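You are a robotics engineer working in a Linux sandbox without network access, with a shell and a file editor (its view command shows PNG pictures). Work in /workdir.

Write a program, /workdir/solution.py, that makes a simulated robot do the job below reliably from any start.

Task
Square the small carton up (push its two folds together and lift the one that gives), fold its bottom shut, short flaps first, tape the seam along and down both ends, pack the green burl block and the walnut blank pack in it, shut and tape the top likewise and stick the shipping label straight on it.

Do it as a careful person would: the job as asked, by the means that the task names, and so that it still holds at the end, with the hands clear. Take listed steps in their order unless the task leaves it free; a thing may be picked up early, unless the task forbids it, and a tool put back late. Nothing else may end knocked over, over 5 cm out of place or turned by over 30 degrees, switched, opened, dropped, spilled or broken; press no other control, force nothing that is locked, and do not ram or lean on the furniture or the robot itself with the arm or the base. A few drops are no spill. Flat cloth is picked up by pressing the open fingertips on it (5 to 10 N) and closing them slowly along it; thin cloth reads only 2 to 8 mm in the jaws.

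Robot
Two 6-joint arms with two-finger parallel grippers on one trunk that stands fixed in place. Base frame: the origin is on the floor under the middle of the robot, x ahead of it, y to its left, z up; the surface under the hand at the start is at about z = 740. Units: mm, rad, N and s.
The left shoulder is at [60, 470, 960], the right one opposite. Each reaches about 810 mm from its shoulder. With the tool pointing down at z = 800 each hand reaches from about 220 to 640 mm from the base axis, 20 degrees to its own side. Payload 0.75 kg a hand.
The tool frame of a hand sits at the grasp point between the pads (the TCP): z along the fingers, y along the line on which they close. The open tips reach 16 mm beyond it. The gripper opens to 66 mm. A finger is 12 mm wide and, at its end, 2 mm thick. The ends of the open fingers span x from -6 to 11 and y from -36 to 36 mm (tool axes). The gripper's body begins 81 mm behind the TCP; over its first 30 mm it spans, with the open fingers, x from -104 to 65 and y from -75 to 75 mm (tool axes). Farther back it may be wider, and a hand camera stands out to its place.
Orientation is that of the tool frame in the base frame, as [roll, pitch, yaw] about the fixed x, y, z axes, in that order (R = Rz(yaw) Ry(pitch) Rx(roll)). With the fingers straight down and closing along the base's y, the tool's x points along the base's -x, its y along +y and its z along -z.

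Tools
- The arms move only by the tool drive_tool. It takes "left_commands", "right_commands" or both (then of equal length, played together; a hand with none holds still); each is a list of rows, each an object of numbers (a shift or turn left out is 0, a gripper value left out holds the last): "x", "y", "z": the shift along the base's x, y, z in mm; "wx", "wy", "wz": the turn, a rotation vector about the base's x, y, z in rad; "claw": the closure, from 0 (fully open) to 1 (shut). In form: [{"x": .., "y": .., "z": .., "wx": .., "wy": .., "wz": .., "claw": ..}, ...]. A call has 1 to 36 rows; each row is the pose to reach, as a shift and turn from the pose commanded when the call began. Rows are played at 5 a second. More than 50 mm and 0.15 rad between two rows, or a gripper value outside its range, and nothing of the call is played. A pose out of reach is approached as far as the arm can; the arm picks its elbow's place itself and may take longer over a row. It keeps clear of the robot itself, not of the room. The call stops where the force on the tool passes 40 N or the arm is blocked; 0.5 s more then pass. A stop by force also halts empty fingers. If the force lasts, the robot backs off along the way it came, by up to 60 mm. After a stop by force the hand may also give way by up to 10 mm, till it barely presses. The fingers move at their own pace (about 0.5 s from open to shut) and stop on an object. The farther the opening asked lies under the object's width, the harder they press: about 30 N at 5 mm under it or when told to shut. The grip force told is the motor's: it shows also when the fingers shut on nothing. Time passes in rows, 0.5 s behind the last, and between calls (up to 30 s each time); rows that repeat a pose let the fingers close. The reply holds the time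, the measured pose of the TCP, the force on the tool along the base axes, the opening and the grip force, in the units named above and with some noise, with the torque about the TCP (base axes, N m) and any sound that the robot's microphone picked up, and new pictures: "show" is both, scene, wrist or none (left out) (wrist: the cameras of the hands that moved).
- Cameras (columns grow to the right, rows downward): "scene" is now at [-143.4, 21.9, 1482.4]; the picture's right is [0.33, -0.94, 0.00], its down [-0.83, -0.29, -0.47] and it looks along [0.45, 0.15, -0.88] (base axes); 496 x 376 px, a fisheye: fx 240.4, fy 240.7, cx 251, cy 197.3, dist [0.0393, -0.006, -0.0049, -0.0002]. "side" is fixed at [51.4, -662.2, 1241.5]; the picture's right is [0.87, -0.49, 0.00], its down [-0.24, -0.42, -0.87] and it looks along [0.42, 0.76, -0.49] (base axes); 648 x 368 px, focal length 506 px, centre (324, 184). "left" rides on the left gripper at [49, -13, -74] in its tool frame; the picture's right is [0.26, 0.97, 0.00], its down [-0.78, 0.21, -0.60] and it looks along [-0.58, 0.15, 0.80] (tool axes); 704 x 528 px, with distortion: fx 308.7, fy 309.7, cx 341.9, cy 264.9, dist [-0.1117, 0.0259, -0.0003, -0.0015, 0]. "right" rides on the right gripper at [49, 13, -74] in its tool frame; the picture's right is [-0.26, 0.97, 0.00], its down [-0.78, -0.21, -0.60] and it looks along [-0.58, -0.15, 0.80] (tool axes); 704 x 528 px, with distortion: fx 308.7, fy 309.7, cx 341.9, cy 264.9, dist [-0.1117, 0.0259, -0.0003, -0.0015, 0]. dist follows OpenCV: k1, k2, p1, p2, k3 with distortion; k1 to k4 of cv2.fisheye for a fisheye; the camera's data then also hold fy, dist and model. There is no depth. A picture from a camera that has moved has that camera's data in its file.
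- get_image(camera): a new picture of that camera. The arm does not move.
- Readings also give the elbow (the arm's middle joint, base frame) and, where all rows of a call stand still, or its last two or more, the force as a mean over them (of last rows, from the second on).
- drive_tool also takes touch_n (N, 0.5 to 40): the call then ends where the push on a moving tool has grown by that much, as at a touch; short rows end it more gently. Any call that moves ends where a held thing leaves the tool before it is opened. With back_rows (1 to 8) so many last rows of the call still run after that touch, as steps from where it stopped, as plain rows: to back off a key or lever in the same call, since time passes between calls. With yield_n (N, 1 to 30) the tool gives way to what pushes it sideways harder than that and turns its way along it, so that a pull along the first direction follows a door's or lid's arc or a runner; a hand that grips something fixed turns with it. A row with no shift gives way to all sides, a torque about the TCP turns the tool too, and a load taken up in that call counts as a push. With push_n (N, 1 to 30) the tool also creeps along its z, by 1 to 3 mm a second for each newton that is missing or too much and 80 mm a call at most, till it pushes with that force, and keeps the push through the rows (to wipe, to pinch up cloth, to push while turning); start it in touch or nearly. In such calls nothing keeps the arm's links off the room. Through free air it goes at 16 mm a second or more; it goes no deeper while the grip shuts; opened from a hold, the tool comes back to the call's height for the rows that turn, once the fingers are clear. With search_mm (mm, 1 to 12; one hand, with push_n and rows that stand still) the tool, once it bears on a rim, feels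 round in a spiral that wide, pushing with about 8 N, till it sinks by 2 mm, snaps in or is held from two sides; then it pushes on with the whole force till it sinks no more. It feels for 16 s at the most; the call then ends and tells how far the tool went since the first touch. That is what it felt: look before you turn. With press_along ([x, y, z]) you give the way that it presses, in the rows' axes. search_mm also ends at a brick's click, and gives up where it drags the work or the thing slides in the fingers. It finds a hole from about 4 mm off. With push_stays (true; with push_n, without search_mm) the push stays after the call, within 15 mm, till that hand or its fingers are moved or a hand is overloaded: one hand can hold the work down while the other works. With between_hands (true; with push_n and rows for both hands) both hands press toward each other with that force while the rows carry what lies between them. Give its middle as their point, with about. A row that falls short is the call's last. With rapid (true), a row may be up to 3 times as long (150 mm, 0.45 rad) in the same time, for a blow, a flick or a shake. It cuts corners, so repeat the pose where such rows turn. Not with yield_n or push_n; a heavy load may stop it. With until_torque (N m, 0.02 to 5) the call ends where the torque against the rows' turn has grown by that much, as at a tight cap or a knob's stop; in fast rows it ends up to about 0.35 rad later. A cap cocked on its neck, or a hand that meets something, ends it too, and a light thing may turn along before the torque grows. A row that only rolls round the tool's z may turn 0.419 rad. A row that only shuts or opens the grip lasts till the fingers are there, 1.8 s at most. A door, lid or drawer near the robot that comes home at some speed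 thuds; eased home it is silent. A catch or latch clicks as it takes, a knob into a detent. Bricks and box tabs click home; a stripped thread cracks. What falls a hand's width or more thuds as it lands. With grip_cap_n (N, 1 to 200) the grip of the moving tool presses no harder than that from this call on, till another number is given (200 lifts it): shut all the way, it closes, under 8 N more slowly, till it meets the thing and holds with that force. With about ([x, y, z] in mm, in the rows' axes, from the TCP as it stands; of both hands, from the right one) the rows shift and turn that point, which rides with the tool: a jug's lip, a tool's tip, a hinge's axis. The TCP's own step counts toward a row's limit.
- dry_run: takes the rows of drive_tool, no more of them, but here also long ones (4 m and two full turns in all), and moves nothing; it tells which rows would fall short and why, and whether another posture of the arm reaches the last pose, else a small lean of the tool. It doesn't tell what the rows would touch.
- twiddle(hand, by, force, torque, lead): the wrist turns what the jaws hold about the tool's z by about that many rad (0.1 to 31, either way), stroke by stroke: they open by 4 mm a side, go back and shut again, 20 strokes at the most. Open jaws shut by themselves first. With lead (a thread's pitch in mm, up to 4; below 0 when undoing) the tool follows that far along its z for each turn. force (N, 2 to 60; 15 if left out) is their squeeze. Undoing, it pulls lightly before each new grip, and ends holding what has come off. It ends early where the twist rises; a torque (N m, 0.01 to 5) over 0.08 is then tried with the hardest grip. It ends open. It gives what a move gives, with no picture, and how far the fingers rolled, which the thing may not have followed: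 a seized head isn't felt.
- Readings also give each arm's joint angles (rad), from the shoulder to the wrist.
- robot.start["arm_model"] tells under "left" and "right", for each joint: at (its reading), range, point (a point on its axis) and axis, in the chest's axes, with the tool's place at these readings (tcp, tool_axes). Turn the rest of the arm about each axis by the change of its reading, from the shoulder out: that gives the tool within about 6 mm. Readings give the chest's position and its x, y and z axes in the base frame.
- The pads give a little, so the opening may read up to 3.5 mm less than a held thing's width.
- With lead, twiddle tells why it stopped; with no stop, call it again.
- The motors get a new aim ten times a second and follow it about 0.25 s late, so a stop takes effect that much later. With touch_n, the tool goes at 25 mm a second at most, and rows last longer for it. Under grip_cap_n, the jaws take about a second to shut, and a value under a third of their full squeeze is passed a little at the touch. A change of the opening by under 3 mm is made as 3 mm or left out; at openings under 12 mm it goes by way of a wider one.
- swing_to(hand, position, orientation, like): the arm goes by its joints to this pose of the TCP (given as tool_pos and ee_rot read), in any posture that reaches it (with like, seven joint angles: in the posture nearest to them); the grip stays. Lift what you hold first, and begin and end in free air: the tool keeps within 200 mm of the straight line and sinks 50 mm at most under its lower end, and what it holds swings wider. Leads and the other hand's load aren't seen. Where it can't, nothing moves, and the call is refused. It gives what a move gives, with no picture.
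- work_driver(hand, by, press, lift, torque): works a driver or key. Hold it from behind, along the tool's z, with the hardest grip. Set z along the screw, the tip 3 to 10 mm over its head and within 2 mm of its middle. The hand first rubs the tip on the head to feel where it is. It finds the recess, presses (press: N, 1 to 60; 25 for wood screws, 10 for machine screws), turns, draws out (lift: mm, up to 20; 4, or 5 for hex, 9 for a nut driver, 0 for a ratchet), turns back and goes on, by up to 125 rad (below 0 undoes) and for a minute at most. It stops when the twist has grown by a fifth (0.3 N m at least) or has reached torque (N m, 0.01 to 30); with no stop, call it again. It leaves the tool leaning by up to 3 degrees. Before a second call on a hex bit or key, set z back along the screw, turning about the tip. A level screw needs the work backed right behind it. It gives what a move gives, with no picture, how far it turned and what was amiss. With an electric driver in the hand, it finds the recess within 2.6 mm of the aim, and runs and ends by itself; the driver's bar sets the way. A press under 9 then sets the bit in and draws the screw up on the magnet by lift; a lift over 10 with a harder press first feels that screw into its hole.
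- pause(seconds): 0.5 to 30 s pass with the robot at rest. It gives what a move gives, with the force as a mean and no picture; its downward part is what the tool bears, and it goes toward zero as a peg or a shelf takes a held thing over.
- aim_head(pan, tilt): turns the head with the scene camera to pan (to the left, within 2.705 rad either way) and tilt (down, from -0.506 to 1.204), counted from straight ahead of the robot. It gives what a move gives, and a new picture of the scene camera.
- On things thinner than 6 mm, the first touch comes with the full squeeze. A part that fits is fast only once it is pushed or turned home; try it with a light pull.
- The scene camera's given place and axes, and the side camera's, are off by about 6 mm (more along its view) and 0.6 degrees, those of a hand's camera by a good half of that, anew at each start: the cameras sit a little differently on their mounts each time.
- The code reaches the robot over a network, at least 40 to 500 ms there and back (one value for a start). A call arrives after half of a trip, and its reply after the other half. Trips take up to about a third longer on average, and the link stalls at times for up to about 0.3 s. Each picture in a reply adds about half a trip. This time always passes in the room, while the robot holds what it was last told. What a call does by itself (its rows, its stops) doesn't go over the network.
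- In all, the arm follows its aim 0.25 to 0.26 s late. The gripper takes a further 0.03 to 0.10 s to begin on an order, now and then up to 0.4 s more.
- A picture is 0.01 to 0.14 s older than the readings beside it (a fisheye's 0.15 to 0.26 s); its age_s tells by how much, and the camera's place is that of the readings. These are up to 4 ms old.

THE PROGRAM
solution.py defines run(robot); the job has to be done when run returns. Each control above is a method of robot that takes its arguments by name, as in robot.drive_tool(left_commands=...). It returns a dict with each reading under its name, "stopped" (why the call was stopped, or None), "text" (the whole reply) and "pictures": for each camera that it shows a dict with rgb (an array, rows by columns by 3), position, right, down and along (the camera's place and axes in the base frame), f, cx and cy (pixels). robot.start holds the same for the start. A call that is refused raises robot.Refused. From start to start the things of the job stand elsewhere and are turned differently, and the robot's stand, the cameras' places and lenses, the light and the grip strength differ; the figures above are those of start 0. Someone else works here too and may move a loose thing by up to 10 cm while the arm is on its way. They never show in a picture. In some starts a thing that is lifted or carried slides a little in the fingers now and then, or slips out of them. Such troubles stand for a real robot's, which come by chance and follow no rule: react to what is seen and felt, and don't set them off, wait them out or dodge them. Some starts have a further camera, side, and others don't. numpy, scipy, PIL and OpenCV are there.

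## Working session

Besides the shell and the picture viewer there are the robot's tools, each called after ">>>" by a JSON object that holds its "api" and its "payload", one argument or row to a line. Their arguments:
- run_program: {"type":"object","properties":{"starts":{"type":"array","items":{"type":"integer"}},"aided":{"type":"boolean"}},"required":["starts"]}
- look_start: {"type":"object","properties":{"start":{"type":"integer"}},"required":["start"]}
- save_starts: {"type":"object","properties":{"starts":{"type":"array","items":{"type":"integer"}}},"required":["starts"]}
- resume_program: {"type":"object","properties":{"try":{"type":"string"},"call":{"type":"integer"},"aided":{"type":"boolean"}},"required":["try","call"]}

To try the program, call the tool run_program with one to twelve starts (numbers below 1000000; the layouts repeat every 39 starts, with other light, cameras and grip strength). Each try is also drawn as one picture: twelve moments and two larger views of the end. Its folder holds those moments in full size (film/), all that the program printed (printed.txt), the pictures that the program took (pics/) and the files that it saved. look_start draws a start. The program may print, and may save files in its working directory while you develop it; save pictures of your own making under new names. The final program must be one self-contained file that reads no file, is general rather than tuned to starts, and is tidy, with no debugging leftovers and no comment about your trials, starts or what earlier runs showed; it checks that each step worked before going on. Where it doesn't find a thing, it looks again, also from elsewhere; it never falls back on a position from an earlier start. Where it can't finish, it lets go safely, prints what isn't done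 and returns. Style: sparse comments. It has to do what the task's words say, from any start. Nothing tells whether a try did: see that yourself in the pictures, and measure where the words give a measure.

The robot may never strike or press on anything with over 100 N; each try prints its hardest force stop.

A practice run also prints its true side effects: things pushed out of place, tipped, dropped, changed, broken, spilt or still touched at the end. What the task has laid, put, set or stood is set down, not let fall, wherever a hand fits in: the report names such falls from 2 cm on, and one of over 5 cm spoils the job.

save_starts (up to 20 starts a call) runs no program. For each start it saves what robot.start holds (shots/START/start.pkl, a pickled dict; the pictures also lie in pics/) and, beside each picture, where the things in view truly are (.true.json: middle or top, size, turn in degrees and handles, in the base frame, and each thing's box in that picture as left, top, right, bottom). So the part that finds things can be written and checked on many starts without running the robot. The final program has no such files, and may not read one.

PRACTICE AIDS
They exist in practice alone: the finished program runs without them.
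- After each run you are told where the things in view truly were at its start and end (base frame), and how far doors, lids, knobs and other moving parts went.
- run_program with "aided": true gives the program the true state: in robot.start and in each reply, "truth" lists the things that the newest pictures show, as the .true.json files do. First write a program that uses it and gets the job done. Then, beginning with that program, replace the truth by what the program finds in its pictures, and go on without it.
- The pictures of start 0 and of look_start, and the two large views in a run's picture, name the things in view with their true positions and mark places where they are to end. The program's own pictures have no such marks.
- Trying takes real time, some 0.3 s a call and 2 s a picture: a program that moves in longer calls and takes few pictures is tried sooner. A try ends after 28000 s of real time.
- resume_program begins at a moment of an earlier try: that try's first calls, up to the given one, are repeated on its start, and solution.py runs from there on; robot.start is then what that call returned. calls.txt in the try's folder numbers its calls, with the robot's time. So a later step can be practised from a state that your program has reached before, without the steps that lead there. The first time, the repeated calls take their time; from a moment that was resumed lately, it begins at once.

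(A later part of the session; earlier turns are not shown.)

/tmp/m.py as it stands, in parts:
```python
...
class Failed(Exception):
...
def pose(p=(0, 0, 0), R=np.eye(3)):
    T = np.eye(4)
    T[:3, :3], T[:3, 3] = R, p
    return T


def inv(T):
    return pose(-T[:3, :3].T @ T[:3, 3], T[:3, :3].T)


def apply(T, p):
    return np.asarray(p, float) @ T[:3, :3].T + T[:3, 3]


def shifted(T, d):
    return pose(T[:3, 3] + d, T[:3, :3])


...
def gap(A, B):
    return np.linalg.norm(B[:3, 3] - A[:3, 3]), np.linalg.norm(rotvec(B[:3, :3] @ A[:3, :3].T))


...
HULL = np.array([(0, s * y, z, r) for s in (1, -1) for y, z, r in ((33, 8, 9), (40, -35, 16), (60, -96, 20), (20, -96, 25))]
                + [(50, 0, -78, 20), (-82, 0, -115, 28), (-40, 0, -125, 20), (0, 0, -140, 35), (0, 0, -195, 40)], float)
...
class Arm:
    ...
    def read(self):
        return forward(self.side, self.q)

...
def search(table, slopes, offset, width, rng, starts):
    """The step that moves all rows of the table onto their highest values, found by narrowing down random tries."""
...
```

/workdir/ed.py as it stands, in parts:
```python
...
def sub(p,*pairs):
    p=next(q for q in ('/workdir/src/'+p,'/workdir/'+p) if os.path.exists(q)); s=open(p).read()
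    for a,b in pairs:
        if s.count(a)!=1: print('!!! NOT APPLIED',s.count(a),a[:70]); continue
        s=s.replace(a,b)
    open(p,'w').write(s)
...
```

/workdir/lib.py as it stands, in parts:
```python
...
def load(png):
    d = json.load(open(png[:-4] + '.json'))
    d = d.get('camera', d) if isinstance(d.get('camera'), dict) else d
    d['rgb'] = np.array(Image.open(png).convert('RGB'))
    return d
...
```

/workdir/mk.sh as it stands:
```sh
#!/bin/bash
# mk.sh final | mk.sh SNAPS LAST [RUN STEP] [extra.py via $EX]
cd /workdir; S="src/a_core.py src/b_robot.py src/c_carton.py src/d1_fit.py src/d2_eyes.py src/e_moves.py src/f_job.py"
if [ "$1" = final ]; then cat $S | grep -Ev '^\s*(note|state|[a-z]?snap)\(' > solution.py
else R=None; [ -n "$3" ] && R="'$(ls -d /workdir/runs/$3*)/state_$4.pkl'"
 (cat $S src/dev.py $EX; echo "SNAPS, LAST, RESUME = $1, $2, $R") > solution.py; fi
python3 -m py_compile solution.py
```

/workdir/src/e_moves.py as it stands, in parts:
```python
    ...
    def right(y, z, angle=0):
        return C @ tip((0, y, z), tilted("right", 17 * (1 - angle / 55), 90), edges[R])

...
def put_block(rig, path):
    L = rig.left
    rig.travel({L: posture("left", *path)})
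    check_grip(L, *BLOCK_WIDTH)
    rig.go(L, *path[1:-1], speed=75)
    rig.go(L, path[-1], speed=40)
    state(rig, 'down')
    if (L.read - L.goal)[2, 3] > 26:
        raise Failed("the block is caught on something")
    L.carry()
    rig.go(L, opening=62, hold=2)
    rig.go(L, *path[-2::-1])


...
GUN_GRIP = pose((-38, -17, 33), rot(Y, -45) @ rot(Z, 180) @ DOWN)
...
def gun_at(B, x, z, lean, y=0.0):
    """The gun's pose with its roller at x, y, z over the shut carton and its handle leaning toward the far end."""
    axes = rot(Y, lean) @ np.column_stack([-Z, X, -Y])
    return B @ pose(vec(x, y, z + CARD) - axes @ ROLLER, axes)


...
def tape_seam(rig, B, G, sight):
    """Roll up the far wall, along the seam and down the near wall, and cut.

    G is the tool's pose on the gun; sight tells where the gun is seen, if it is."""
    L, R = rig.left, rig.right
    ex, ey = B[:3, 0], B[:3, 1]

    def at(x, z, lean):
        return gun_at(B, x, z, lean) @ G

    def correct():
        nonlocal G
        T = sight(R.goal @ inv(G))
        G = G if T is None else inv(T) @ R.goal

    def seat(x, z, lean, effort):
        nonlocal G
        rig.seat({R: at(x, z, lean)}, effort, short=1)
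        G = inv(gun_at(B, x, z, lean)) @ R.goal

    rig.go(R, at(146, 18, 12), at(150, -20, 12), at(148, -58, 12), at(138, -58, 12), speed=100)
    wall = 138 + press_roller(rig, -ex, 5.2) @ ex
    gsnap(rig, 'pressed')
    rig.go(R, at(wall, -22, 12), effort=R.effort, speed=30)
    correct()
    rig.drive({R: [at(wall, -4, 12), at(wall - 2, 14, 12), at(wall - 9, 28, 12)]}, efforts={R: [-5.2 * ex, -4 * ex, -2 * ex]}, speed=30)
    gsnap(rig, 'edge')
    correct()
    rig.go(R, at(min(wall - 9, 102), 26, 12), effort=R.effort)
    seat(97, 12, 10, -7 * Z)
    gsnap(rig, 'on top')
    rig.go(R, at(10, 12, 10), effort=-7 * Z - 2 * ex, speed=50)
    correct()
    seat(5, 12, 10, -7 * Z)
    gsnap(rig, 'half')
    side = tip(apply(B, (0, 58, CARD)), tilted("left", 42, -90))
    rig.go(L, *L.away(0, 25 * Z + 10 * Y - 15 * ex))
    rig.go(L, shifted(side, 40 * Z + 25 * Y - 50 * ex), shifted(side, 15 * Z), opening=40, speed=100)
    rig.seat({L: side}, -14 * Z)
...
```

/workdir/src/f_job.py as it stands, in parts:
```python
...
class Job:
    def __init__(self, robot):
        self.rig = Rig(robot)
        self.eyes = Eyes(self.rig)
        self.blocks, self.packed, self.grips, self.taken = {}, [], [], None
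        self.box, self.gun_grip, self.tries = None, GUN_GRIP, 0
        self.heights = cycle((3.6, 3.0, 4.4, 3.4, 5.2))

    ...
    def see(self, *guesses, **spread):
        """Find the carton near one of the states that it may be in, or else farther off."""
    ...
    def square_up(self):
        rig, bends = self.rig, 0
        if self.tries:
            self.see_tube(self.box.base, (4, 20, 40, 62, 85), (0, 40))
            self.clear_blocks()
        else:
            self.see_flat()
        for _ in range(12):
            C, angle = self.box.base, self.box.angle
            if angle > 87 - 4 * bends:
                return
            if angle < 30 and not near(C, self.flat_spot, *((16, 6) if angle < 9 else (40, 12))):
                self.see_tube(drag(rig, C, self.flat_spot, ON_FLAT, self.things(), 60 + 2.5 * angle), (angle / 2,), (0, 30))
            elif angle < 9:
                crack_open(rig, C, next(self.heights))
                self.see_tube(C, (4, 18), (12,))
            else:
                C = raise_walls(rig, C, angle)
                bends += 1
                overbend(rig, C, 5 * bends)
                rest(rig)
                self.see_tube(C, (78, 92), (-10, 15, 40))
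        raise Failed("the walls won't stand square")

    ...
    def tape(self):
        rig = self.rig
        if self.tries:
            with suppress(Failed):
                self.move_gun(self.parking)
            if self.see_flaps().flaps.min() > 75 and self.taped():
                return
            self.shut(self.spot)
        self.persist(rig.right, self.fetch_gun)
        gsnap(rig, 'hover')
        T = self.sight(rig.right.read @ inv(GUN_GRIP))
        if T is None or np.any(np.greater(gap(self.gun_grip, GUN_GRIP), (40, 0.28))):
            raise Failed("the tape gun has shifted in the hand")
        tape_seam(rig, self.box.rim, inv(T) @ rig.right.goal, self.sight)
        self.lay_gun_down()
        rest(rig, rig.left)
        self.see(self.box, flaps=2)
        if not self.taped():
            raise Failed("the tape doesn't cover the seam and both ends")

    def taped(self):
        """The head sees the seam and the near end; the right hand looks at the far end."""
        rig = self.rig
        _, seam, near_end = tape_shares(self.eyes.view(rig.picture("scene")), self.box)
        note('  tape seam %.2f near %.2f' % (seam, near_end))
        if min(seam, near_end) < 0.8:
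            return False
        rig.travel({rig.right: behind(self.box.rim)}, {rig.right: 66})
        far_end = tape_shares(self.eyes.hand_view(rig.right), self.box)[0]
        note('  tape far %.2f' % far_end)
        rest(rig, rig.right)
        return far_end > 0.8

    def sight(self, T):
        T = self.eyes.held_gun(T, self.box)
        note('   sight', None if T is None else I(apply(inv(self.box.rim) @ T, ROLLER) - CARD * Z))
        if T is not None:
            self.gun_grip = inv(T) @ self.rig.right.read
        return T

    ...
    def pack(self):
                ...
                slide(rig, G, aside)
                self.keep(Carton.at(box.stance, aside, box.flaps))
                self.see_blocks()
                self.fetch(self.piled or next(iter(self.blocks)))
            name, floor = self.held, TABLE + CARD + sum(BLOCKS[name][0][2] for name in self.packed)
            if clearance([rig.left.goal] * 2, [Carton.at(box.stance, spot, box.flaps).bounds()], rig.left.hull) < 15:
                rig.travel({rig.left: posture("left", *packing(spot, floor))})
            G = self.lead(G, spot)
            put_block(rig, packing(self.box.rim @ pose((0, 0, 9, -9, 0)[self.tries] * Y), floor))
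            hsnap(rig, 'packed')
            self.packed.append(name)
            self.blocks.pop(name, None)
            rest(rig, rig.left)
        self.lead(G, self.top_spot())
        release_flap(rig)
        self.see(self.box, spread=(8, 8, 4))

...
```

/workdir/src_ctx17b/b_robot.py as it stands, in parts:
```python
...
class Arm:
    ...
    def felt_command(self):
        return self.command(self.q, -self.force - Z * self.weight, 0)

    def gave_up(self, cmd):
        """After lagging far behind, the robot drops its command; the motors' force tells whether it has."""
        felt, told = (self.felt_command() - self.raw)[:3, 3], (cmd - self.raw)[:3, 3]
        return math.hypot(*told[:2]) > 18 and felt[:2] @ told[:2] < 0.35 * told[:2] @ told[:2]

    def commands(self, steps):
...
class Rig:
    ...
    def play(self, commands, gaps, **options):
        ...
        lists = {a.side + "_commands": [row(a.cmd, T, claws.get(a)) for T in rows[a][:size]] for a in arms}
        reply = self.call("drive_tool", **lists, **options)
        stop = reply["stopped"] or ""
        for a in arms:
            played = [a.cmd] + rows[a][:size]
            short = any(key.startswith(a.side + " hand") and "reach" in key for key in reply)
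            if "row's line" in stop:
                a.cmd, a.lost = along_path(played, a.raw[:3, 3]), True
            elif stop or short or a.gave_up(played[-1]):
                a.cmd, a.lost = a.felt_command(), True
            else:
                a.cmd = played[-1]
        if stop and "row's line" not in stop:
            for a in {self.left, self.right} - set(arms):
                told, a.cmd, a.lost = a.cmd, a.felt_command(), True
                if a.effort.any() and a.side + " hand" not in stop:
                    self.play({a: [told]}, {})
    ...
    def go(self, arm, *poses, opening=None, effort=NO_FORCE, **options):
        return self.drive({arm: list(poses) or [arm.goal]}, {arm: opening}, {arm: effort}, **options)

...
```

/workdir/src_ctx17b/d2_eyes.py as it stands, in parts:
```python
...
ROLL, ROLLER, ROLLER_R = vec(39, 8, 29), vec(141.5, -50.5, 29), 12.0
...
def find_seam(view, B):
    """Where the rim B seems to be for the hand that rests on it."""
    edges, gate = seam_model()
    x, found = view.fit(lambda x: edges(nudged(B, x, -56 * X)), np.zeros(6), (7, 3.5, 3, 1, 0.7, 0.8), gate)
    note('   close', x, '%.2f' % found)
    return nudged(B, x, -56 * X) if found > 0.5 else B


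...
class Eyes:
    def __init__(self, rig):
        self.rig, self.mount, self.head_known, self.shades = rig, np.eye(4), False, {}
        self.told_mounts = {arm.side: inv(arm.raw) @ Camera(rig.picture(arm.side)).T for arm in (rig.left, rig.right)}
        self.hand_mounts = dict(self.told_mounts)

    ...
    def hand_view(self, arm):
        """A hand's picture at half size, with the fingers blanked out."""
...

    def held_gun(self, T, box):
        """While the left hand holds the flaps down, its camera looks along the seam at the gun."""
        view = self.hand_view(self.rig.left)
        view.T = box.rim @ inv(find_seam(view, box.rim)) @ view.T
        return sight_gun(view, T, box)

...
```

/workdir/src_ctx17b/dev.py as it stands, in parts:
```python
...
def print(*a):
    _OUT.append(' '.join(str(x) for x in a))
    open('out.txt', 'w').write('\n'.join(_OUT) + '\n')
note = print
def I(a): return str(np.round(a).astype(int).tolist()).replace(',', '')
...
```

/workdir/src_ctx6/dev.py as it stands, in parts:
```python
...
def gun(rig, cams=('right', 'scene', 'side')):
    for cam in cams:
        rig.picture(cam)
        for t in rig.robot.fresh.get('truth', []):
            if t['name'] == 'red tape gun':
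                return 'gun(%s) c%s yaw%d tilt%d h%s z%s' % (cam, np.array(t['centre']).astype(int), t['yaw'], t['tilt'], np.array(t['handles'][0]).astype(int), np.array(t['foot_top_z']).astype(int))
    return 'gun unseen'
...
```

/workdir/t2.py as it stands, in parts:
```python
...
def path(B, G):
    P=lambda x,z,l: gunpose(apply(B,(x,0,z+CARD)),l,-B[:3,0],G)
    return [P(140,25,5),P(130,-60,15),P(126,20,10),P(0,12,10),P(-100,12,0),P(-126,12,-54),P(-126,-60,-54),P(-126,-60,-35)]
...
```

```bash
cd /workdir && ./mf.sh 'FAIL|Error' ; cat > /tmp/e6.py <<'E'
import sys; sys.path.insert(0,'/workdir')
from ed import *
sub('src/b_robot.py',
('''    def gave_up(self, cmd):
        """After lagging far behind, the robot drops its command; the motors' force tells whether it has."""
        felt, told = (self.felt_command() - self.raw)[:3, 3], (cmd - self.raw)[:3, 3]
        return math.hypot(*told[:2]) > 18 and felt[:2] @ told[:2] < 0.35 * told[:2] @ told[:2]
''','''    def gave_up(self, played):
        """After lagging far behind, the robot drops its command; the motors' force tells whether it has."""
        felt, told = (self.felt_command() - self.raw)[:2, 3], (played[-1] - self.raw)[:2, 3]
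        slack = math.hypot(*told) > 18 and felt @ told < 0.35 * told @ told
        note('  gave up?', self.side, I(told), I(felt), I(max(gap(T, self.raw)[0] for T in played))) if slack else 0
        return slack and max(gap(T, self.raw)[0] for T in played) > 35
'''),
('a.gave_up(played[-1])','a.gave_up(played)'))
sub('src/e_moves.py',
('''    ex, ey = B[:3, 0], B[:3, 1]

    def at(x, z, lean):''','''    ex, ey, holding = B[:3, 0], B[:3, 1], L.read

    def at(x, z, lean):'''),
('''        T = sight(R.goal @ inv(G))
        G = G if T is None else inv(T) @ R.goal
''','''        T = sight(R.goal @ inv(G))
        if T is not None:
            rise = apply(T - R.goal @ inv(G), ROLLER)[2]
            G = inv(shifted(T, (np.clip(rise, -12, 12) - rise) * Z)) @ R.goal
'''),
('''        G = inv(gun_at(B, x, z, lean)) @ R.goal

''','''        G = inv(gun_at(B, x, z, lean)) @ R.goal
        if R.opening > 27:
            raise Failed("the tape gun is caught on the carton")

'''),
('''    rig.go(R, at(min(wall - 9, 102), 26, 12), effort=R.effort)
    seat(97, 12, 10, -7 * Z)
''','''    # Where the roller has pushed the carton along, the left hand has gone with it.
    B = shifted(B, (L.read - holding)[:3, 3] @ ex * ex)
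    rig.go(R, at(min(wall - 9, 98), 26, 12), effort=R.effort)
    seat(91, 12, 10, -7 * Z)
'''))
sub('src/d2_eyes.py',
('''    def held_gun(self, T, box):
        """While the left hand holds the flaps down, its camera looks along the seam at the gun."""
        view = self.hand_view(self.rig.left)
        view.T = box.rim @ inv(find_seam(view, box.rim)) @ view.T
''','''    def held_gun(self, T, box, anew):
        """While the left hand holds the flaps down, its camera rides on the carton and looks along the seam at the gun."""
        view = self.hand_view(self.rig.left)
        self.seam = inv(view.T) @ find_seam(view, box.rim if anew else view.T @ self.seam)
        view.T = box.rim @ inv(self.seam)
'''),
('''        self.rig, self.mount, self.head_known, self.shades = rig, np.eye(4), False, {}
''','''        self.rig, self.mount, self.head_known, self.shades, self.seam = rig, np.eye(4), False, {}, None
'''))
sub('src/f_job.py',
('T = self.sight(rig.right.read @ inv(GUN_GRIP))','T = self.sight(rig.right.read @ inv(GUN_GRIP), anew=True)'),
('''    def sight(self, T):
        T = self.eyes.held_gun(T, self.box)''','''    def sight(self, T, anew=False):
        T = self.eyes.held_gun(T, self.box, anew)'''),
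('if min(seam, near_end) < 0.8:','if seam < 0.92 or near_end < 0.8:'))
E
python3 /tmp/e6.py && ./mk.sh 1 11; awk '/^== 7/{p=1} /^== 8/{p=0} p' runs/096_start1019/out.txt | cut -c1-170
```

```text
== 7 pack the blocks: call 303 t=613
[307 t627] see ottom [405 -162 0 88 0 -35 -2 -64 3] 0.79 true ?
[311 t639] flap | L e[0 0 3] F[2 0 1] g44 | R e[-1 1 0] F[0 0 0] g2 
[313 t642] green [532 129 740] y-18 true -; walnu [500 263 740] y76 true -;
[314 t642] green [532 129 740] y-18 true -; walnu [500 263 740] y75 true -;
   block shows [100 100]
[323 t663] green [514 129 740] y-17 true -; walnu [501 263 740] y74 true -;
   block shows [100 100]
[328 t676] lifted L [522 122 862] g44 - -
[331 t683] see ottom [368 -47 3 88 0 -32 0 -59 1] 0.74 true ?
[334 t691] down | L e[-2 2 -1] F[-3 5 3] g44 | R e[0 1 0] F[0 0 1] g2 
[336 t695] packed L [365 41 953] g62 - -
[339 t703] walnu [500 263 740] y75 true -;
[340 t703] walnu [501 263 740] y74 true -;
   block shows [100 89]
[349 t724] walnu [474 266 740] y75 true -;
   block shows [67 100]
[354 t737] lifted L [445 239 867] g44 - -
  [355] STOPPED stopped in row 1 (left hand): the held thing left the tool; the comman
[357 t741] see ottom [366 -52 2 88 0 -31 -2 -70 2] 0.74 true ?
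  FAILED: the block isn't in the hand
[366 t758] see ottom [366 -52 2 88 0 -31 -2 -86 1] 0.77 true ?
   inside walnut blank pack 0.00
[373 t778] flap | L e[-1 0 3] F[2 1 1] g40 | R e[0 0 -3] F[0 -1 0] g2 
[375 t782] walnu [368 256 740] y82 true -;
[376 t782] walnu [368 256 740] y81 true -;
   block shows [50 100]
[380 t793] walnu [368 256 740] y82 true -;
  retry: the block isn't in the hand
[386 t811] walnu [456 234 740] y-91 true -;
   block shows [100 100]
[391 t824] lifted L [435 264 867] g43 - -
[393 t827] see ottom [368 -53 3 87 0 -27 -1 -89 1] 0.75 true ?
[396 t841] down | L e[-1 -1 0] F[1 0 2] g43 | R e[1 -4 -4] F[0 -2 6] g2 
  [398] STOPPED stopped in row 8 (left hand): the arm was blocked (hand on the other a
  FAILED: stopped in row 8 (left hand): the arm was blocked (hand on the other arm); the commanded pose is now the measured one
[406 t860] see ottom [370 -55 2 88 0 -28 -1 -98 9] 0.76 true ?
   inside walnut blank pack 0.12
[413 t880] flap | L e[-1 0 0] F[-2 0 -3] g62 | R e[-1 1 -1] F[1 0 1] g2 
[415 t882] see ottom [407 -84 -33 87 0 -28 -1 -99 6] 0.76 true ?
[418 t886] see ottom [407 -84 -33 87 0 -28 -2 -99 2] 0.78 true ?
```

```bash
cd /workdir && cat mock.py | head -120; cat > /tmp/q.py <<'E'
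import sys; sys.path.insert(0,'/workdir')
from plib import *
log=pickle.load(open('runs/096_start1019/log.pkl','rb'))
for e in log:
    r=e['reply']
    if e['n'] in (332,333,334,335,336,394,395,396,397,398): print(e['n'],*[ '%s %s %s F%s g%d q%s'%(s[0],I(r[s+'_tool_pos']),I(np.degrees(r[s+'_ee_rot'])),I(r[s+'_contact_force']),r[s+'_finger_gap'],I(np.degrees(r[s+'_joint angles']))) for s in('left','right')], len(e['args'].get('left_commands',[])))
E
python3 /tmp/q.py
```

```text
import sys,pickle,subprocess,traceback
src=subprocess.getoutput("cat src/a_core.py src/b_robot.py src/c_carton.py src/d1_fit.py src/d2_eyes.py src/e_moves.py src/f_job.py | grep -Ev '^\\s*(note|state|[a-z]?snap)\\('")
open('/tmp/m.py','w').write(src); exec(compile(src,'/tmp/m.py','exec'))
np.set_printoptions(precision=1,suppress=True,linewidth=200)
LAY=pickle.load(open('layouts.pkl','rb')); W={}; rng=np.random.default_rng(int(sys.argv[1]))
class Bot:
    class Refused(Exception): pass
    def __init__(s,st): s.start=st
    def __getattr__(s,n): return lambda **a: {'pictures':{'scene':None,'left':None,'right':None}}
_init=Arm.__init__; _read,_q=Arm.raw,Arm.q
def init(a,rig,side): a.rig,a.side=rig,side; a._q=_q.fget(a); a.goal=_read.fget(a); a._g=66; _init(a,rig,side)
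Arm.__init__=init; Arm.read=property(lambda a:a.goal); Arm.q=property(lambda a:a._q); Arm.force=property(lambda a:-getattr(a,'effort',NO_FORCE)); Arm.opening=property(lambda a:a._g)
def where(): return '/'.join(f.name for f in traceback.extract_stack() if f.filename=='/tmp/m.py' and f.name not in('attempt','go','drive','commands','run','seat','<dictcomp>'))
_commands=Arm.commands
def commands(a,steps):
    out=_commands(a,steps); a._way=[]
    for T,_ in steps: a._q=nearest(a.side,T,a._q); a._way.append(a._q)
    return out
Arm.commands=commands
def low(k,v):
    k=k+' '+where()
    k=k.replace('tip_over/','').replace('fetch/','').replace('square_up/','')
    if v<W['low'].get(k,1e9): W['low'][k]=v
def play(rig,cmds,gaps,**o):
    n=len(next(iter(cmds.values()))); W['t']+=n/5+0.8; job=W['job']
    ways={a:a._way if a in cmds else [a._q]*n for a in (rig.left,rig.right)}
    for i in range(n):
        (p,r),(c,s)=(a.balls(w[i]) for a,w in ways.items())
        d=(np.linalg.norm(p[:,None]-c,axis=2)-r[:,None]-s).min()
        if d<(-16 if 'fold_long' in where() or 'straddle' in where() else -3): low('arms',d)
        for a,(p,r) in zip(ways,((p,r),(c,s))):
            if a not in cmds: continue
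            if margin(ways[a][i])<0.03: low('margin '+a.side,100*margin(ways[a][i]))
            boxes={'feeder':job.feeder[0],'tongue':job.feeder[1],'platform':(pose((-32,0,783)),vec(210,605,50))} if hasattr(job,'feeder') else {}
            if 'label' in where(): boxes.pop('tongue')
            if not any(k in where() for k in('take_block','put','draw_block')): boxes.update({n[:5]:block_box(n,A) for n,A in W['blocks'].items()})
            for k,b in boxes.items():
                d=(outside(p,*b)-r).min()
                if d<3: low(k+' '+a.side,d)
    for a,g in gaps.items():
        if g is not None: a._g=g or (2 if 'flap' in where() or 'label' in where() else 22)
    if 'touch_n' in o:
        for a in cmds: a.goal=shifted(a.goal,-14*Z)
        return 'as much as was asked'
    return ''
Rig.play=play
def swing(rig,a,T,like=None): a.lost=False
Rig.swing=swing
Eyes.head_known=True; Eyes.view=lambda e,p:None; Eyes.calibrate_head=lambda e,p:True; Eyes.__init__=lambda e,rig:setattr(e,'rig',rig); Eyes.hand_view=lambda e,a:None; Eyes.calibrate_arm=lambda e,s,v,m:len(v)<4 and low('views '+s,len(v))
def jitter(T,mm=6,deg=2.5): return placed(*(T[:2,3]+rng.normal(0,mm,2)),T[2,3],heading(T)+rng.normal(0,deg))
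find_table_edge=lambda v:{200:230,250:264,300:312}[W['edge']]; find_label=lambda v:W['label']; find_gun=lambda v:W['gun']; find_flat=lambda v:W['flat']
def find_block(v,n,floor,*a): A=W['blocks'].get(n); return A if A is not None and abs(A[2,3]-floor)<5 else None
def find_carton(v,box,**k):
    if 'see_tube' in where(): return Carton.at('lying',W['flat'],angle=W.get('angle',2)),0.8
    if box.stance=='lying' and box.angle<9: return box,0.8
    return Carton.at(box.stance,jitter(box.base,3,1.2),box.flaps,box.angle if box.angle<60 else 90),0.8 if box.stance!='lying' or not 'tip_over' in where() else 0.6
def wrap(name,after):
    f=globals()[name]
    def g(*a,**k): r=f(*a,**k); after(*a,**k); return r
    globals()[name]=g
wrap('drag',lambda rig,C,D,p,b,o=0:W.update(flat=jitter(shifted(D,10*Y),4,1.5))); wrap('turn_gun',lambda rig,way:W.update(gun=jitter(W['goal'],3,2)))
wrap('crack_open',lambda *a:W.update(angle=18,flat=shifted(W['flat'],14*Y))); wrap('overbend',lambda *a:W.update(angle=90,flat=shifted(W['flat'],18*Y)))
_fetch=Job.fetch
def fetch(j,n): _fetch(j,n); W["blocks"].pop(n); W["held"]=n
Job.fetch=fetch
def put(rig,path):
    if 'clear_blocks' in where(): W['pl']=1; (n,A),=W['blocks'].items(); W['blocks'][W['held']]=shifted(A,BLOCKS[n][0][2]*Z)
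wrap('put_block',put)
_sv=Job.shove
def sv(j,B): low('shove%s'%B[:2,3],0); _sv(j,B)
Job.shove=sv
_do=Job.draw_out
def do(j,n): W['dn']=n; _do(j,n)
Job.draw_out=do
wrap('draw_block',lambda rig,p,d:(W['blocks'].update({W['dn']:shifted(W['blocks'][W['dn']],d)}),low('drew',np.linalg.norm(d))))
press_roller=lambda rig,way,f:-16*way*-1
class V:
    hidden=np.zeros((2,2)); image=np.ones((2,2,3))
    def project(s,p): return p
    def sample(s,m,p): return (p[...,0]>W['edge']).astype(float)
_parking=parking; parking=lambda v,A,C:_parking(V(),A,C)
exec(open('mock_extra.py').read())
_shut=Job.shut
def shut(j,B): j.spots=getattr(j,'spots',[])+[np.round([*B[:2,3],heading(B)])]; _shut(j,B)
Job.shut=shut
for s in map(int,sys.argv[2:] or range(39)):
    W.clear(); W.update(LAY[s],low={},t=0); W['blocks']=dict(W['blocks']); job=W['job']=Job(Bot(W['start'])); out=[]
    for name,step in job.steps():
        try: step()
        except Failed as e:
            out.append('FAIL %s in %s'%(e,'/'.join(f.name for f in traceback.extract_tb(e.__traceback__)[1:-1]))); break
    if hasattr(job,'spots'): print(s,'spots',*job.spots)
    print(s,'P'*bool(W.get('pl')),*out,*('%s %.0f;'%(k.replace('seal/',''),v) for k,v in W['low'].items()))
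332 l [363 45 949] [-177 27 96] F[2 -2 -2] g44 q[48 22 0 86 22 54 -47] r [370 -157 889] [144 0 -175] F[0 0 1] g2 q[32 15 0 112 48 45 -6] 2
333 l [369 -74 779] [-178 27 96] F[0 0 -1] g44 q[56 54 0 62 21 43 -42] r [370 -157 889] [144 0 -175] F[-1 0 2] g2 q[32 15 0 112 48 45 -6] 20
334 l [369 -74 764] [-177 27 96] F[-3 5 3] g44 q[56 56 0 61 22 42 -42] r [370 -157 889] [144 0 -175] F[0 0 1] g2 q[32 15 0 112 48 45 -6] 3
335 l [371 -76 763] [-178 28 96] F[0 0 1] g62 q[56 56 0 61 22 41 -43] r [370 -157 889] [144 0 -175] F[1 -1 2] g2 q[32 15 0 112 48 45 -6] 3
336 l [365 43 952] [-177 27 97] F[2 -3 0] g62 q[48 22 0 85 22 54 -46] r [370 -156 889] [144 0 -175] F[0 0 3] g2 q[32 15 0 112 48 45 -6] 12
394 l [365 40 954] [-177 27 96] F[-1 2 -1] g43 q[48 22 0 85 22 55 -46] r [370 -156 889] [149 0 -175] F[0 0 0] g2 q[33 16 0 110 40 46 2] 33
395 l [369 -81 814] [-178 27 96] F[-1 1 0] g43 q[56 52 0 59 20 48 -39] r [370 -159 887] [148 -1 -176] F[0 -1 4] g2 q[33 16 0 110 40 46 2] 18
396 l [369 -82 799] [-178 27 96] F[1 0 2] g43 q[56 53 0 59 21 46 -40] r [370 -159 887] [148 -1 -176] F[0 -2 6] g2 q[33 16 0 110 40 46 2] 3
397 l [369 -81 795] [-178 27 96] F[1 -1 1] g62 q[56 54 0 59 21 46 -41] r [370 -158 887] [148 -1 -176] F[0 -2 5] g2 q[33 16 0 110 40 46 2] 3
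398 l [362 -60 840] [-174 19 96] F[-1 2 -3] g62 q[56 51 0 54 16 63 -35] r [372 -158 889] [148 0 -176] F[0 -1 1] g2 q[33 15 0 110 41 46 2] 11
```

```bash
cd /workdir && cat > /tmp/q.py <<'E'
import sys; sys.path.insert(0,'/workdir')
from plib import *
for d in sorted(glob.glob('runs/09[56]*')):
    t=open(d+'/out.txt').read(); log={e['n']:e['reply'] for e in pickle.load(open(d+'/log.pkl','rb'))}
    o=d[-4:]
    m=re.search(r'== 7.*\n(?:.*\n)*?.*see ottom \[(.*?)\]',t)
    if m: o+=' '+' '.join(m[1].split()[5::2])
    for m in re.finditer(r'\[(\d+) t\d+\] down',t):
        r=log[int(m[1])]; T=[pose(r[s+'_tool_pos'],Rotation.from_euler('xyz',r[s+'_ee_rot']).as_matrix()) for s in('left','right')]
        c=apply(T[1],HULL[:,:3]); D=[(np.linalg.norm(apply(shifted(T[0],z*Z),HULL[:,:3])[:,None]-c,axis=2)-HULL[:,3:]-HULL[:,3]) for z in range(0,110,10)]
        k=np.unravel_index(np.argmin(D),np.shape(D))
        o+=' | dy %.0f R%s F%s d%.0f %s'%(T[0][1,3]-T[1][1,3],I(np.degrees(r['right_ee_rot'])),I(r['right_contact_force']),np.min(D),I(k))
    print(o)
E
python3 /tmp/q.py
```

```text
1014 -35 -47 | dy 78 R[147 -17 -154] F[0 -1 3] d-2 [0 9 0] | dy 86 R[135 -15 -151] F[-1 -4 2] d25 [0 9 1]
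1015 -36 -47 | dy 641 R[-180 0 -180] F[0 0 -2] d554 [10 6 2] | dy 82 R[144 -15 -166] F[2 -1 2] d3 [0 9 0] | dy 82 R[144 -15 -167] F[0 -2 4] d7 [0 9 1]
1016 -33 -64 | dy 82 R[146 -18 -167] F[2 -1 0] d-6 [0 9 0] | dy 80 R[146 -18 -167] F[-1 -2 2] d2 [0 9 1]
1017 -37 -62 | dy 730 R[-180 0 -180] F[0 0 -2] d632 [10 2 2] | dy 79 R[137 -18 -170] F[1 -1 1] d-11 [1 9 0] | dy 78 R[137 -18 -171] F[2 -2 2] d-4 [0 9 0]
1021 -38 -48 | dy 723 R[-180 0 180] F[0 0 -2] d643 [10 9 2] | dy 83 R[138 -17 -153] F[-2 -3 5] d-3 [0 9 0] | dy 83 R[138 -17 -153] F[-1 -3 6] d6 [0 9 0]
1024 -38 -55 | dy 562 R[-180 0 180] F[2 0 1] d475 [10 9 2] | dy 80 R[143 -16 -164] F[1 -1 -1] d-1 [0 9 0] | dy 80 R[143 -17 -163] F[0 -1 1] d8 [0 9 1]
1027 -38 -46 | dy 751 R[-180 0 180] F[0 1 -1] d665 [10 9 2] | dy 76 R[141 -17 -168] F[1 -1 1] d-14 [0 9 0] | dy 74 R[141 -17 -168] F[0 -1 2] d1 [0 9 0]
1036 -36 -50 | dy 653 R[-180 1 180] F[2 -1 2] d570 [10 9 2] | dy 71 R[139 -21 -169] F[1 -1 1] d-4 [1 9 0] | dy 68 R[139 -21 -168] F[0 -1 -1] d5 [0 9 0]
1038 -35 -48 | dy 69 R[145 -19 -156] F[0 -1 0] d-9 [0 9 0] | dy 68 R[145 -19 -158] F[-2 -1 2] d3 [0 9 1]
1044 -37 -48 | dy 633 R[-180 0 180] F[1 0 1] d572 [10 12 2] | dy 83 R[138 -16 -165] F[0 -2 5] d2 [0 9 0] | dy 80 R[138 -16 -164] F[0 -4 7] d13 [0 9 0]
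1051 -36 -44 | dy 720 R[-180 1 -180] F[1 1 -1] d636 [10 6 2] | dy 69 R[142 -16 -151] F[0 -1 2] d-6 [0 9 0] | dy 71 R[142 -17 -151] F[-2 -2 2] d6 [0 9 1]
1052 -39 -46 | dy 785 R[-180 0 -180] F[0 1 -1] d688 [10 2 2] | dy 70 R[141 -19 -151] F[-2 -2 2] d-6 [0 9 0] | dy 70 R[141 -18 -152] F[0 -2 2] d11 [0 9 1]
1018 -36 -44 | dy 667 R[-180 0 180] F[1 -1 0] d581 [10 6 2] | dy 77 R[146 -17 -163] F[-1 0 2] d-12 [0 9 0] | dy 79 R[146 -17 -163] F[0 -1 2] d-2 [0 9 1]
1019 -35 -64 | dy 83 R[144 0 -175] F[0 0 1] d-5 [0 9 0] | dy 77 R[148 -1 -176] F[0 -2 6] d-2 [0 9 1]
1020 -36 -51 | dy 663 R[-180 0 -180] F[2 0 1] d587 [10 9 2] | dy 68 R[142 -17 -156] F[0 -2 2] d-12 [0 9 0] | dy 69 R[142 -17 -157] F[-1 -2 3] d6 [0 9 1]
1022 -38 -47 | dy 726 R[-180 1 -180] F[0 0 -1] d623 [10 2 2] | dy 83 R[141 -16 -166] F[0 -2 3] d-6 [0 9 0] | dy 80 R[141 -17 -166] F[-1 -2 2] d3 [0 9 1]
1023 -35 -48 | dy 615 R[-180 0 180] F[1 0 1] d582 [10 9 2] | dy 81 R[146 -1 -175] F[1 0 0] d-8 [0 9 0] | dy 78 R[146 0 -176] F[0 -2 3] d-0 [0 9 1]
1025 -39 -49 | dy 73 R[136 -20 -172] F[1 -1 1] d-2 [1 9 0] | dy 73 R[136 -20 -172] F[0 -3 2] d7 [0 9 0]
1026 -37 -46 | dy 706 R[-180 0 -180] F[-1 0 -2] d604 [10 2 2] | dy 80 R[142 -21 -156] F[0 -2 2] d-12 [0 9 0] | dy 81 R[142 -21 -156] F[-1 -3 4] d2 [0 9 1]
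1028 -37 -54 | dy 82 R[141 -16 -149] F[1 0 0] d6 [0 9 0] | dy 81 R[141 -16 -150] F[-1 -1 3] d11 [0 9 1]
1029 -35 -69 | dy 780 R[-180 1 180] F[1 0 -2] d664 [10 2 2] | dy 62 R[137 -15 -154] F[1 -2 4] d-6 [1 9 0] | dy 64 R[137 -15 -155] F[0 -2 1] d3 [0 9 0]
1030 -38 -37 | dy 77 R[145 -16 -153] F[0 0 1] d1 [2 9 1] | dy 76 R[145 -16 -153] F[-2 -2 3] d3 [0 9 1]
1037 -36 -44 | dy 76 R[141 -13 -165] F[1 -1 3] d-12 [0 9 0] | dy 74 R[141 -12 -165] F[2 -1 4] d0 [0 9 1]
1053 -38 -48 | dy 80 R[143 -17 -153] F[-1 -2 3] d2 [0 9 0] | dy 77 R[143 -17 -153] F[-2 -4 3] d4 [0 9 1]
```

```bash
cd /workdir && cat > /tmp/e7.py <<'E'
import sys; sys.path.insert(0,'/workdir')
from ed import *
sub('src/f_job.py',
('self.box, self.gun_grip, self.tries = None, GUN_GRIP, 0','self.box, self.gun_grip, self.tries, self.snags = None, GUN_GRIP, 0, 0'),
('''        if self.tries:
            box = self.see(box, flaps=20)
''','''        if self.tries:
            self.snags += bool(self.held)
            box = self.see(box, flaps=20)
'''),
('pose((0, 0, 9, -9, 0)[self.tries] * Y)','pose((0, 0, -6, 6, 0)[self.snags] * Y)'))
sub('src/e_moves.py',('''    rig.go(L, *path[-2::-1])
''','''    rig.go(L, *path[-2::-1], speed=90)
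'''))
E
python3 /tmp/e7.py && ./mk.sh 1 11 && cat mock_extra.py && python3 mock.py 1 5 8 17 | cut -c1-300; ./mf.sh 'FAIL|Error'; wc -l /tmp/all.txt
```

```text
Eyes.held_gun=lambda e,T,box:T

gun_seen_at=lambda *a:True; block_seen_at=lambda *a:True; tape_shares=lambda *a:(1,1,1)
Job.label_at=staticmethod(lambda v,P:P if P[2,3]>830 else None)
_turnings=turnings
def turnings(A,B): W['goal']=B; return _turnings(A,B)
Job.see_gun=lambda j:W['gun']
Job.look_inside=lambda j:None
78 /tmp/all.txtTraceback (most recent call last):
  File "/workdir/mock.py", line 89, in <module>
    try: step()
         ~~~~^^
  File "/tmp/m.py", line 2156, in tape
    T = self.sight(rig.right.read @ inv(GUN_GRIP), anew=True)
  File "/tmp/m.py", line 2178, in sight
    T = self.eyes.held_gun(T, self.box, anew)
TypeError: <lambda>() takes 3 positional arguments but 4 were given
```

```bash
cd /workdir && sed -i 's/lambda e,T,box:T/lambda e,T,box,a:T/' mock_extra.py && python3 mock.py 1 5 8 17 | cut -c1-300; cp -r src src_ctx18a; ./mk.sh 1 11
```

```text
5 spots [ 370. -115.  -23.] [408. -85. -33.]
5  drew pack/persist/take/draw_out 23;
8 spots [ 352. -115.  -23.] [365. -85. -33.]
8 P margin right shut_top/shut/fold_short_flaps/approach/travel 3;
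17 spots [ 352. -115.  -23.] [365. -85. -33.]
17 P margin right shut_top/shut/fold_short_flaps/approach/travel 3;
```

>>> {"api": "run_program", "payload": {
  "starts": [1031,1032,1033,1034,1035,1039,1040,1041,1042,1043,1019,1022]
}}

```text
start 1031: the program ran to its end; ended at 886 s after 419 calls; force stops 0; side effects: none; picture: runs/097_start1031/film.png
truly, at the start (base frame, mm): small carton middle [397.0, -158.0, 742.0], turned -63.0 degrees; green burl block middle [365.0, 34.0, 757.0], turned -16.0 degrees; small carton inside top [357.0, -179.0, 818.0], turned -63.0 degrees; walnut blank pack middle [421.0, 212.0, 751.0], turned 162.0 degrees; shipping label middle [556.0, 78.0, 815.0], turned -92.0 degrees; maple pen blank middle [397.0, 315.0, 785.0], turned -90.0 degrees; label feeder middle [582.0, 77.0, 777.0], turned -92.0 degrees; small carton left bottom flap middle [305.0, -166.0, 748.0], turned to 0.0 degrees (shut 90.0, open 0.0); small carton front bottom flap middle [318.0, -199.0, 742.0], turned to 0.0 degrees (shut 90.0, open 0.0); blue sealing ring middle [331.0, 331.0, 767.0], turned -90.0 degrees; maple pen blank middle [397.0, 360.0, 785.0], turned -90.0 degrees; small carton left wall middle [381.0, -127.0, 748.0], turned to 2.0 degrees (shut 90.0, open 0.0); small carton back bottom flap middle [386.0, -332.0, 751.0], turned to 0.0 degrees (shut 90.0, open 0.0); small carton back wall middle [465.0, -291.0, 751.0], turned to 178.0 degrees (shut 90.0, open 0.0); small carton left top flap middle [456.0, -88.0, 748.0], turned to 0.0 degrees (shut 90.0, open 0.0); small carton right bottom flap middle [406.0, -362.0, 744.0], turned to -0.0 degrees (shut 90.0, open 0.0)
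truly, at the end (base frame, mm): small carton middle [324.0, -159.0, 792.0], turned 149.0 degrees; green burl block middle [355.0, -95.0, 760.0], turned -121.0 degrees; small carton inside top [363.0, -93.0, 748.0], turned 149.0 degrees; walnut blank pack middle [354.0, -94.0, 788.0], turned 59.0 degrees; shipping label middle [342.0, -118.0, 845.0], turned -122.0 degrees; black dial gauge middle [397.0, 550.0, 787.0], turned -90.0 degrees; inlet valve middle [392.0, 492.0, 774.0], turned -90.0 degrees; maple pen blank middle [397.0, 405.0, 785.0], turned -90.0 degrees; maple pen blank middle [397.0, 360.0, 785.0], turned -90.0 degrees; fittings board middle [365.0, 440.0, 755.0], turned -90.0 degrees; maple pen blank middle [397.0, 315.0, 785.0], turned -90.0 degrees
truly, parts that move: small carton left bottom flap turns from 90 (shut) to 0 (open) degrees: 0 at the start, 0 to 144 on the way, 89.7 at the end; small carton front bottom flap turns from 90 (shut) to 0 (open) degrees: 0 at the start, -1.5 to 90.7 on the way, 90 at the end; small carton left wall turns from 90 (shut) to 0 (open) degrees: 2 at the start, 2 to 135 on the way, 89 at the end; small carton back bottom flap turns from 90 (shut) to 0 (open) degrees: 0 at the start, -1.4 to 90.6 on the way, 90 at the end; small carton back wall turns from 90 (shut) to 0 (open) degrees: 178 at the start, 45 to 178 on the way, 91 at the end; small carton left top flap turns from 90 (shut) to 0 (open) degrees: 0 at the start, 0 to 146.2 on the way, 93.6 at the end; small carton right bottom flap turns from 90 (shut) to 0 (open) degrees: -0 at the start, -0 to 145.6 on the way, 89.7 at the end; small carton front top flap turns from 90 (shut) to 0 (open) degrees: 0 at the start, -76.1 to 90.7 on the way, 90.5 at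 the end

start 1032: the program ran to its end; ended at 1277 s after 547 calls; force stops 4, the hardest at 46 N; side effects: ship pack on the floor; ship pack was dropped, not set down; picture: runs/097_start1032/film.png
truly, at the start (base frame, mm): small carton middle [420.0, -44.0, 742.0], turned -97.0 degrees; green burl block middle [379.0, 191.0, 757.0], turned 52.0 degrees; small carton inside top [376.0, -39.0, 818.0], turned -97.0 degrees; walnut blank pack middle [374.0, 304.0, 751.0], turned 178.0 degrees; shipping label middle [561.0, 253.0, 815.0], turned -127.0 degrees; small carton front bottom flap middle [332.0, -34.0, 742.0], turned to 0.0 degrees (shut 90.0, open 0.0); small carton left bottom flap middle [340.0, 1.0, 748.0], turned to 0.0 degrees (shut 90.0, open 0.0); small carton back bottom flap middle [314.0, -182.0, 751.0], turned to 0.0 degrees (shut 90.0, open 0.0); small carton left wall middle [424.0, -10.0, 748.0], turned to 2.0 degrees (shut 90.0, open 0.0); small carton back wall middle [402.0, -193.0, 751.0], turned to 178.0 degrees (shut 90.0, open 0.0); maple pen blank middle [397.0, 415.0, 785.0], turned -90.0 degrees; blue sealing ring middle [331.0, 431.0, 767.0], turned -90.0 degrees; maple pen blank middle [397.0, 460.0, 785.0], turned -90.0 degrees; label feeder middle [582.0, 238.0, 777.0], turned -127.0 degrees; small carton left top flap middle [509.0, -20.0, 748.0], turned to 0.0 degrees (shut 90.0, open 0.0); small carton front top flap middle [508.0, -55.0, 742.0], turned to 0.0 degrees (shut 90.0, open 0.0)
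truly, at the end (base frame, mm): small carton middle [325.0, -351.0, 895.0], turned 83.0 degrees; green burl block middle [313.0, -333.0, 803.0], turned -21.0 degrees; small carton inside top [280.0, -346.0, 819.0], turned 83.0 degrees; walnut blank pack middle [173.0, 357.0, 11.0], turned -37.0 degrees; shipping label middle [561.0, 253.0, 815.0], turned -127.0 degrees; small carton front bottom flap middle [274.0, -345.0, 857.0], turned to 89.9 degrees (shut 90.0, open 0.0); small carton left bottom flap middle [270.0, -417.0, 819.0], turned to 89.7 degrees (shut 90.0, open 0.0); small carton left wall middle [312.0, -460.0, 818.0], turned to 88.7 degrees (shut 90.0, open 0.0); small carton front top flap middle [411.0, -361.0, 883.0], turned to 18.6 degrees (shut 90.0, open 0.0); small carton left top flap middle [364.0, -428.0, 819.0], turned to 87.4 degrees (shut 90.0, open 0.0); maple pen blank middle [397.0, 505.0, 785.0], turned -90.0 degrees; maple pen blank middle [397.0, 460.0, 785.0], turned -90.0 degrees; small carton back bottom flap middle [274.0, -342.0, 780.0], turned to 89.7 degrees (shut 90.0, open 0.0); maple pen blank middle [397.0, 415.0, 785.0], turned -90.0 degrees; wide steel washer middle [331.0, 599.0, 767.0], turned -90.0 degrees; push-in hose tail middle [397.0, 548.0, 769.0], turned -90.0 degrees
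truly, parts that move: small carton front bottom flap turns from 90 (shut) to 0 (open) degrees: 0 at the start, -1.7 to 90.6 on the way, 89.9 at the end; small carton left bottom flap turns from 90 (shut) to 0 (open) degrees: 0 at the start, 0 to 143.7 on the way, 89.7 at the end; small carton back bottom flap turns from 90 (shut) to 0 (open) degrees: 0 at the start, -0.7 to 90.5 on the way, 89.7 at the end; small carton left wall turns from 90 (shut) to 0 (open) degrees: 2 at the start, 2 to 135 on the way, 88.7 at the end; small carton back wall turns from 90 (shut) to 0 (open) degrees: 178 at the start, 45 to 178 on the way, 91.3 at the end; small carton left top flap turns from 90 (shut) to 0 (open) degrees: 0 at the start, 0 to 146.6 on the way, 87.4 at the end; small carton front top flap turns from 90 (shut) to 0 (open) degrees: 0 at the start, -75 to 57.4 on the way, 18.6 at the end; small carton back top flap turns from 90 (shut) to 0 (open) degrees: 0 at the start, -64.9 to 72.6 on the way, 2.8 at the end

start 1033: the program ran to its end; ended at 957 s after 403 calls; force stops 0; side effects: none; picture: runs/097_start1033/film.png
truly, at the start (base frame, mm): small carton middle [418.0, -161.0, 742.0], turned -90.0 degrees; green burl block middle [367.0, 51.0, 757.0], turned 137.0 degrees; small carton inside top [374.0, -161.0, 818.0], turned -90.0 degrees; walnut blank pack middle [401.0, 192.0, 751.0], turned 69.0 degrees; shipping label middle [561.0, 112.0, 815.0], turned -110.0 degrees; small carton left bottom flap middle [333.0, -126.0, 748.0], turned to 0.0 degrees (shut 90.0, open 0.0); small carton front bottom flap middle [329.0, -161.0, 742.0], turned to 0.0 degrees (shut 90.0, open 0.0); small carton left wall middle [418.0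, -126.0, 748.0], turned to 2.0 degrees (shut 90.0, open 0.0); maple pen blank middle [397.0, 315.0, 785.0], turned -90.0 degrees; small carton back bottom flap middle [330.0, -311.0, 751.0], turned to 0.0 degrees (shut 90.0, open 0.0); small carton back wall middle [419.0, -311.0, 751.0], turned to 178.0 degrees (shut 90.0, open 0.0); blue sealing ring middle [331.0, 331.0, 767.0], turned -90.0 degrees; small carton left top flap middle [503.0, -125.0, 748.0], turned to 0.0 degrees (shut 90.0, open 0.0); small carton front top flap middle [507.0, -160.0, 742.0], turned to 0.0 degrees (shut 90.0, open 0.0); maple pen blank middle [397.0, 360.0, 785.0], turned -90.0 degrees; small carton back top flap middle [508.0, -310.0, 751.0], turned to 0.0 degrees (shut 90.0, open 0.0)
truly, at the end (base frame, mm): small carton middle [327.0, -145.0, 792.0], turned 143.0 degrees; green burl block middle [363.0, -88.0, 760.0], turned 54.0 degrees; small carton inside top [373.0, -84.0, 748.0], turned 143.0 degrees; walnut blank pack middle [363.0, -87.0, 788.0], turned 55.0 degrees; shipping label middle [350.0, -103.0, 845.0], turned -127.0 degrees; black dial gauge middle [397.0, 550.0, 787.0], turned -90.0 degrees; inlet valve middle [392.0, 492.0, 774.0], turned -90.0 degrees; maple pen blank middle [397.0, 405.0, 785.0], turned -90.0 degrees; maple pen blank middle [397.0, 360.0, 785.0], turned -90.0 degrees; fittings board middle [365.0, 440.0, 755.0], turned -90.0 degrees; maple pen blank middle [397.0, 315.0, 785.0], turned -90.0 degrees
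truly, parts that move: small carton left bottom flap turns from 90 (shut) to 0 (open) degrees: 0 at the start, 0 to 143.7 on the way, 89.7 at the end; small carton front bottom flap turns from 90 (shut) to 0 (open) degrees: 0 at the start, -0.9 to 90.6 on the way, 90 at the end; small carton left wall turns from 90 (shut) to 0 (open) degrees: 2 at the start, 2 to 135 on the way, 88.7 at the end; small carton back bottom flap turns from 90 (shut) to 0 (open) degrees: 0 at the start, 0 to 90.5 on the way, 90 at the end; small carton back wall turns from 90 (shut) to 0 (open) degrees: 178 at the start, 45 to 178 on the way, 91.3 at the end; small carton left top flap turns from 90 (shut) to 0 (open) degrees: 0 at the start, 0 to 146.4 on the way, 91.7 at the end; small carton front top flap turns from 90 (shut) to 0 (open) degrees: 0 at the start, -75.6 to 90.6 on the way, 90.4 at the end; small carton back top flap turns from 90 (shut) to 0 (open) degrees: 0 at the start, -43.1 to 90.5 on the way, 90.3 at the end

start 1034: the program ran to its end; ended at 854 s after 377 calls; force stops 0; side effects: none; picture: runs/097_start1034/film.png
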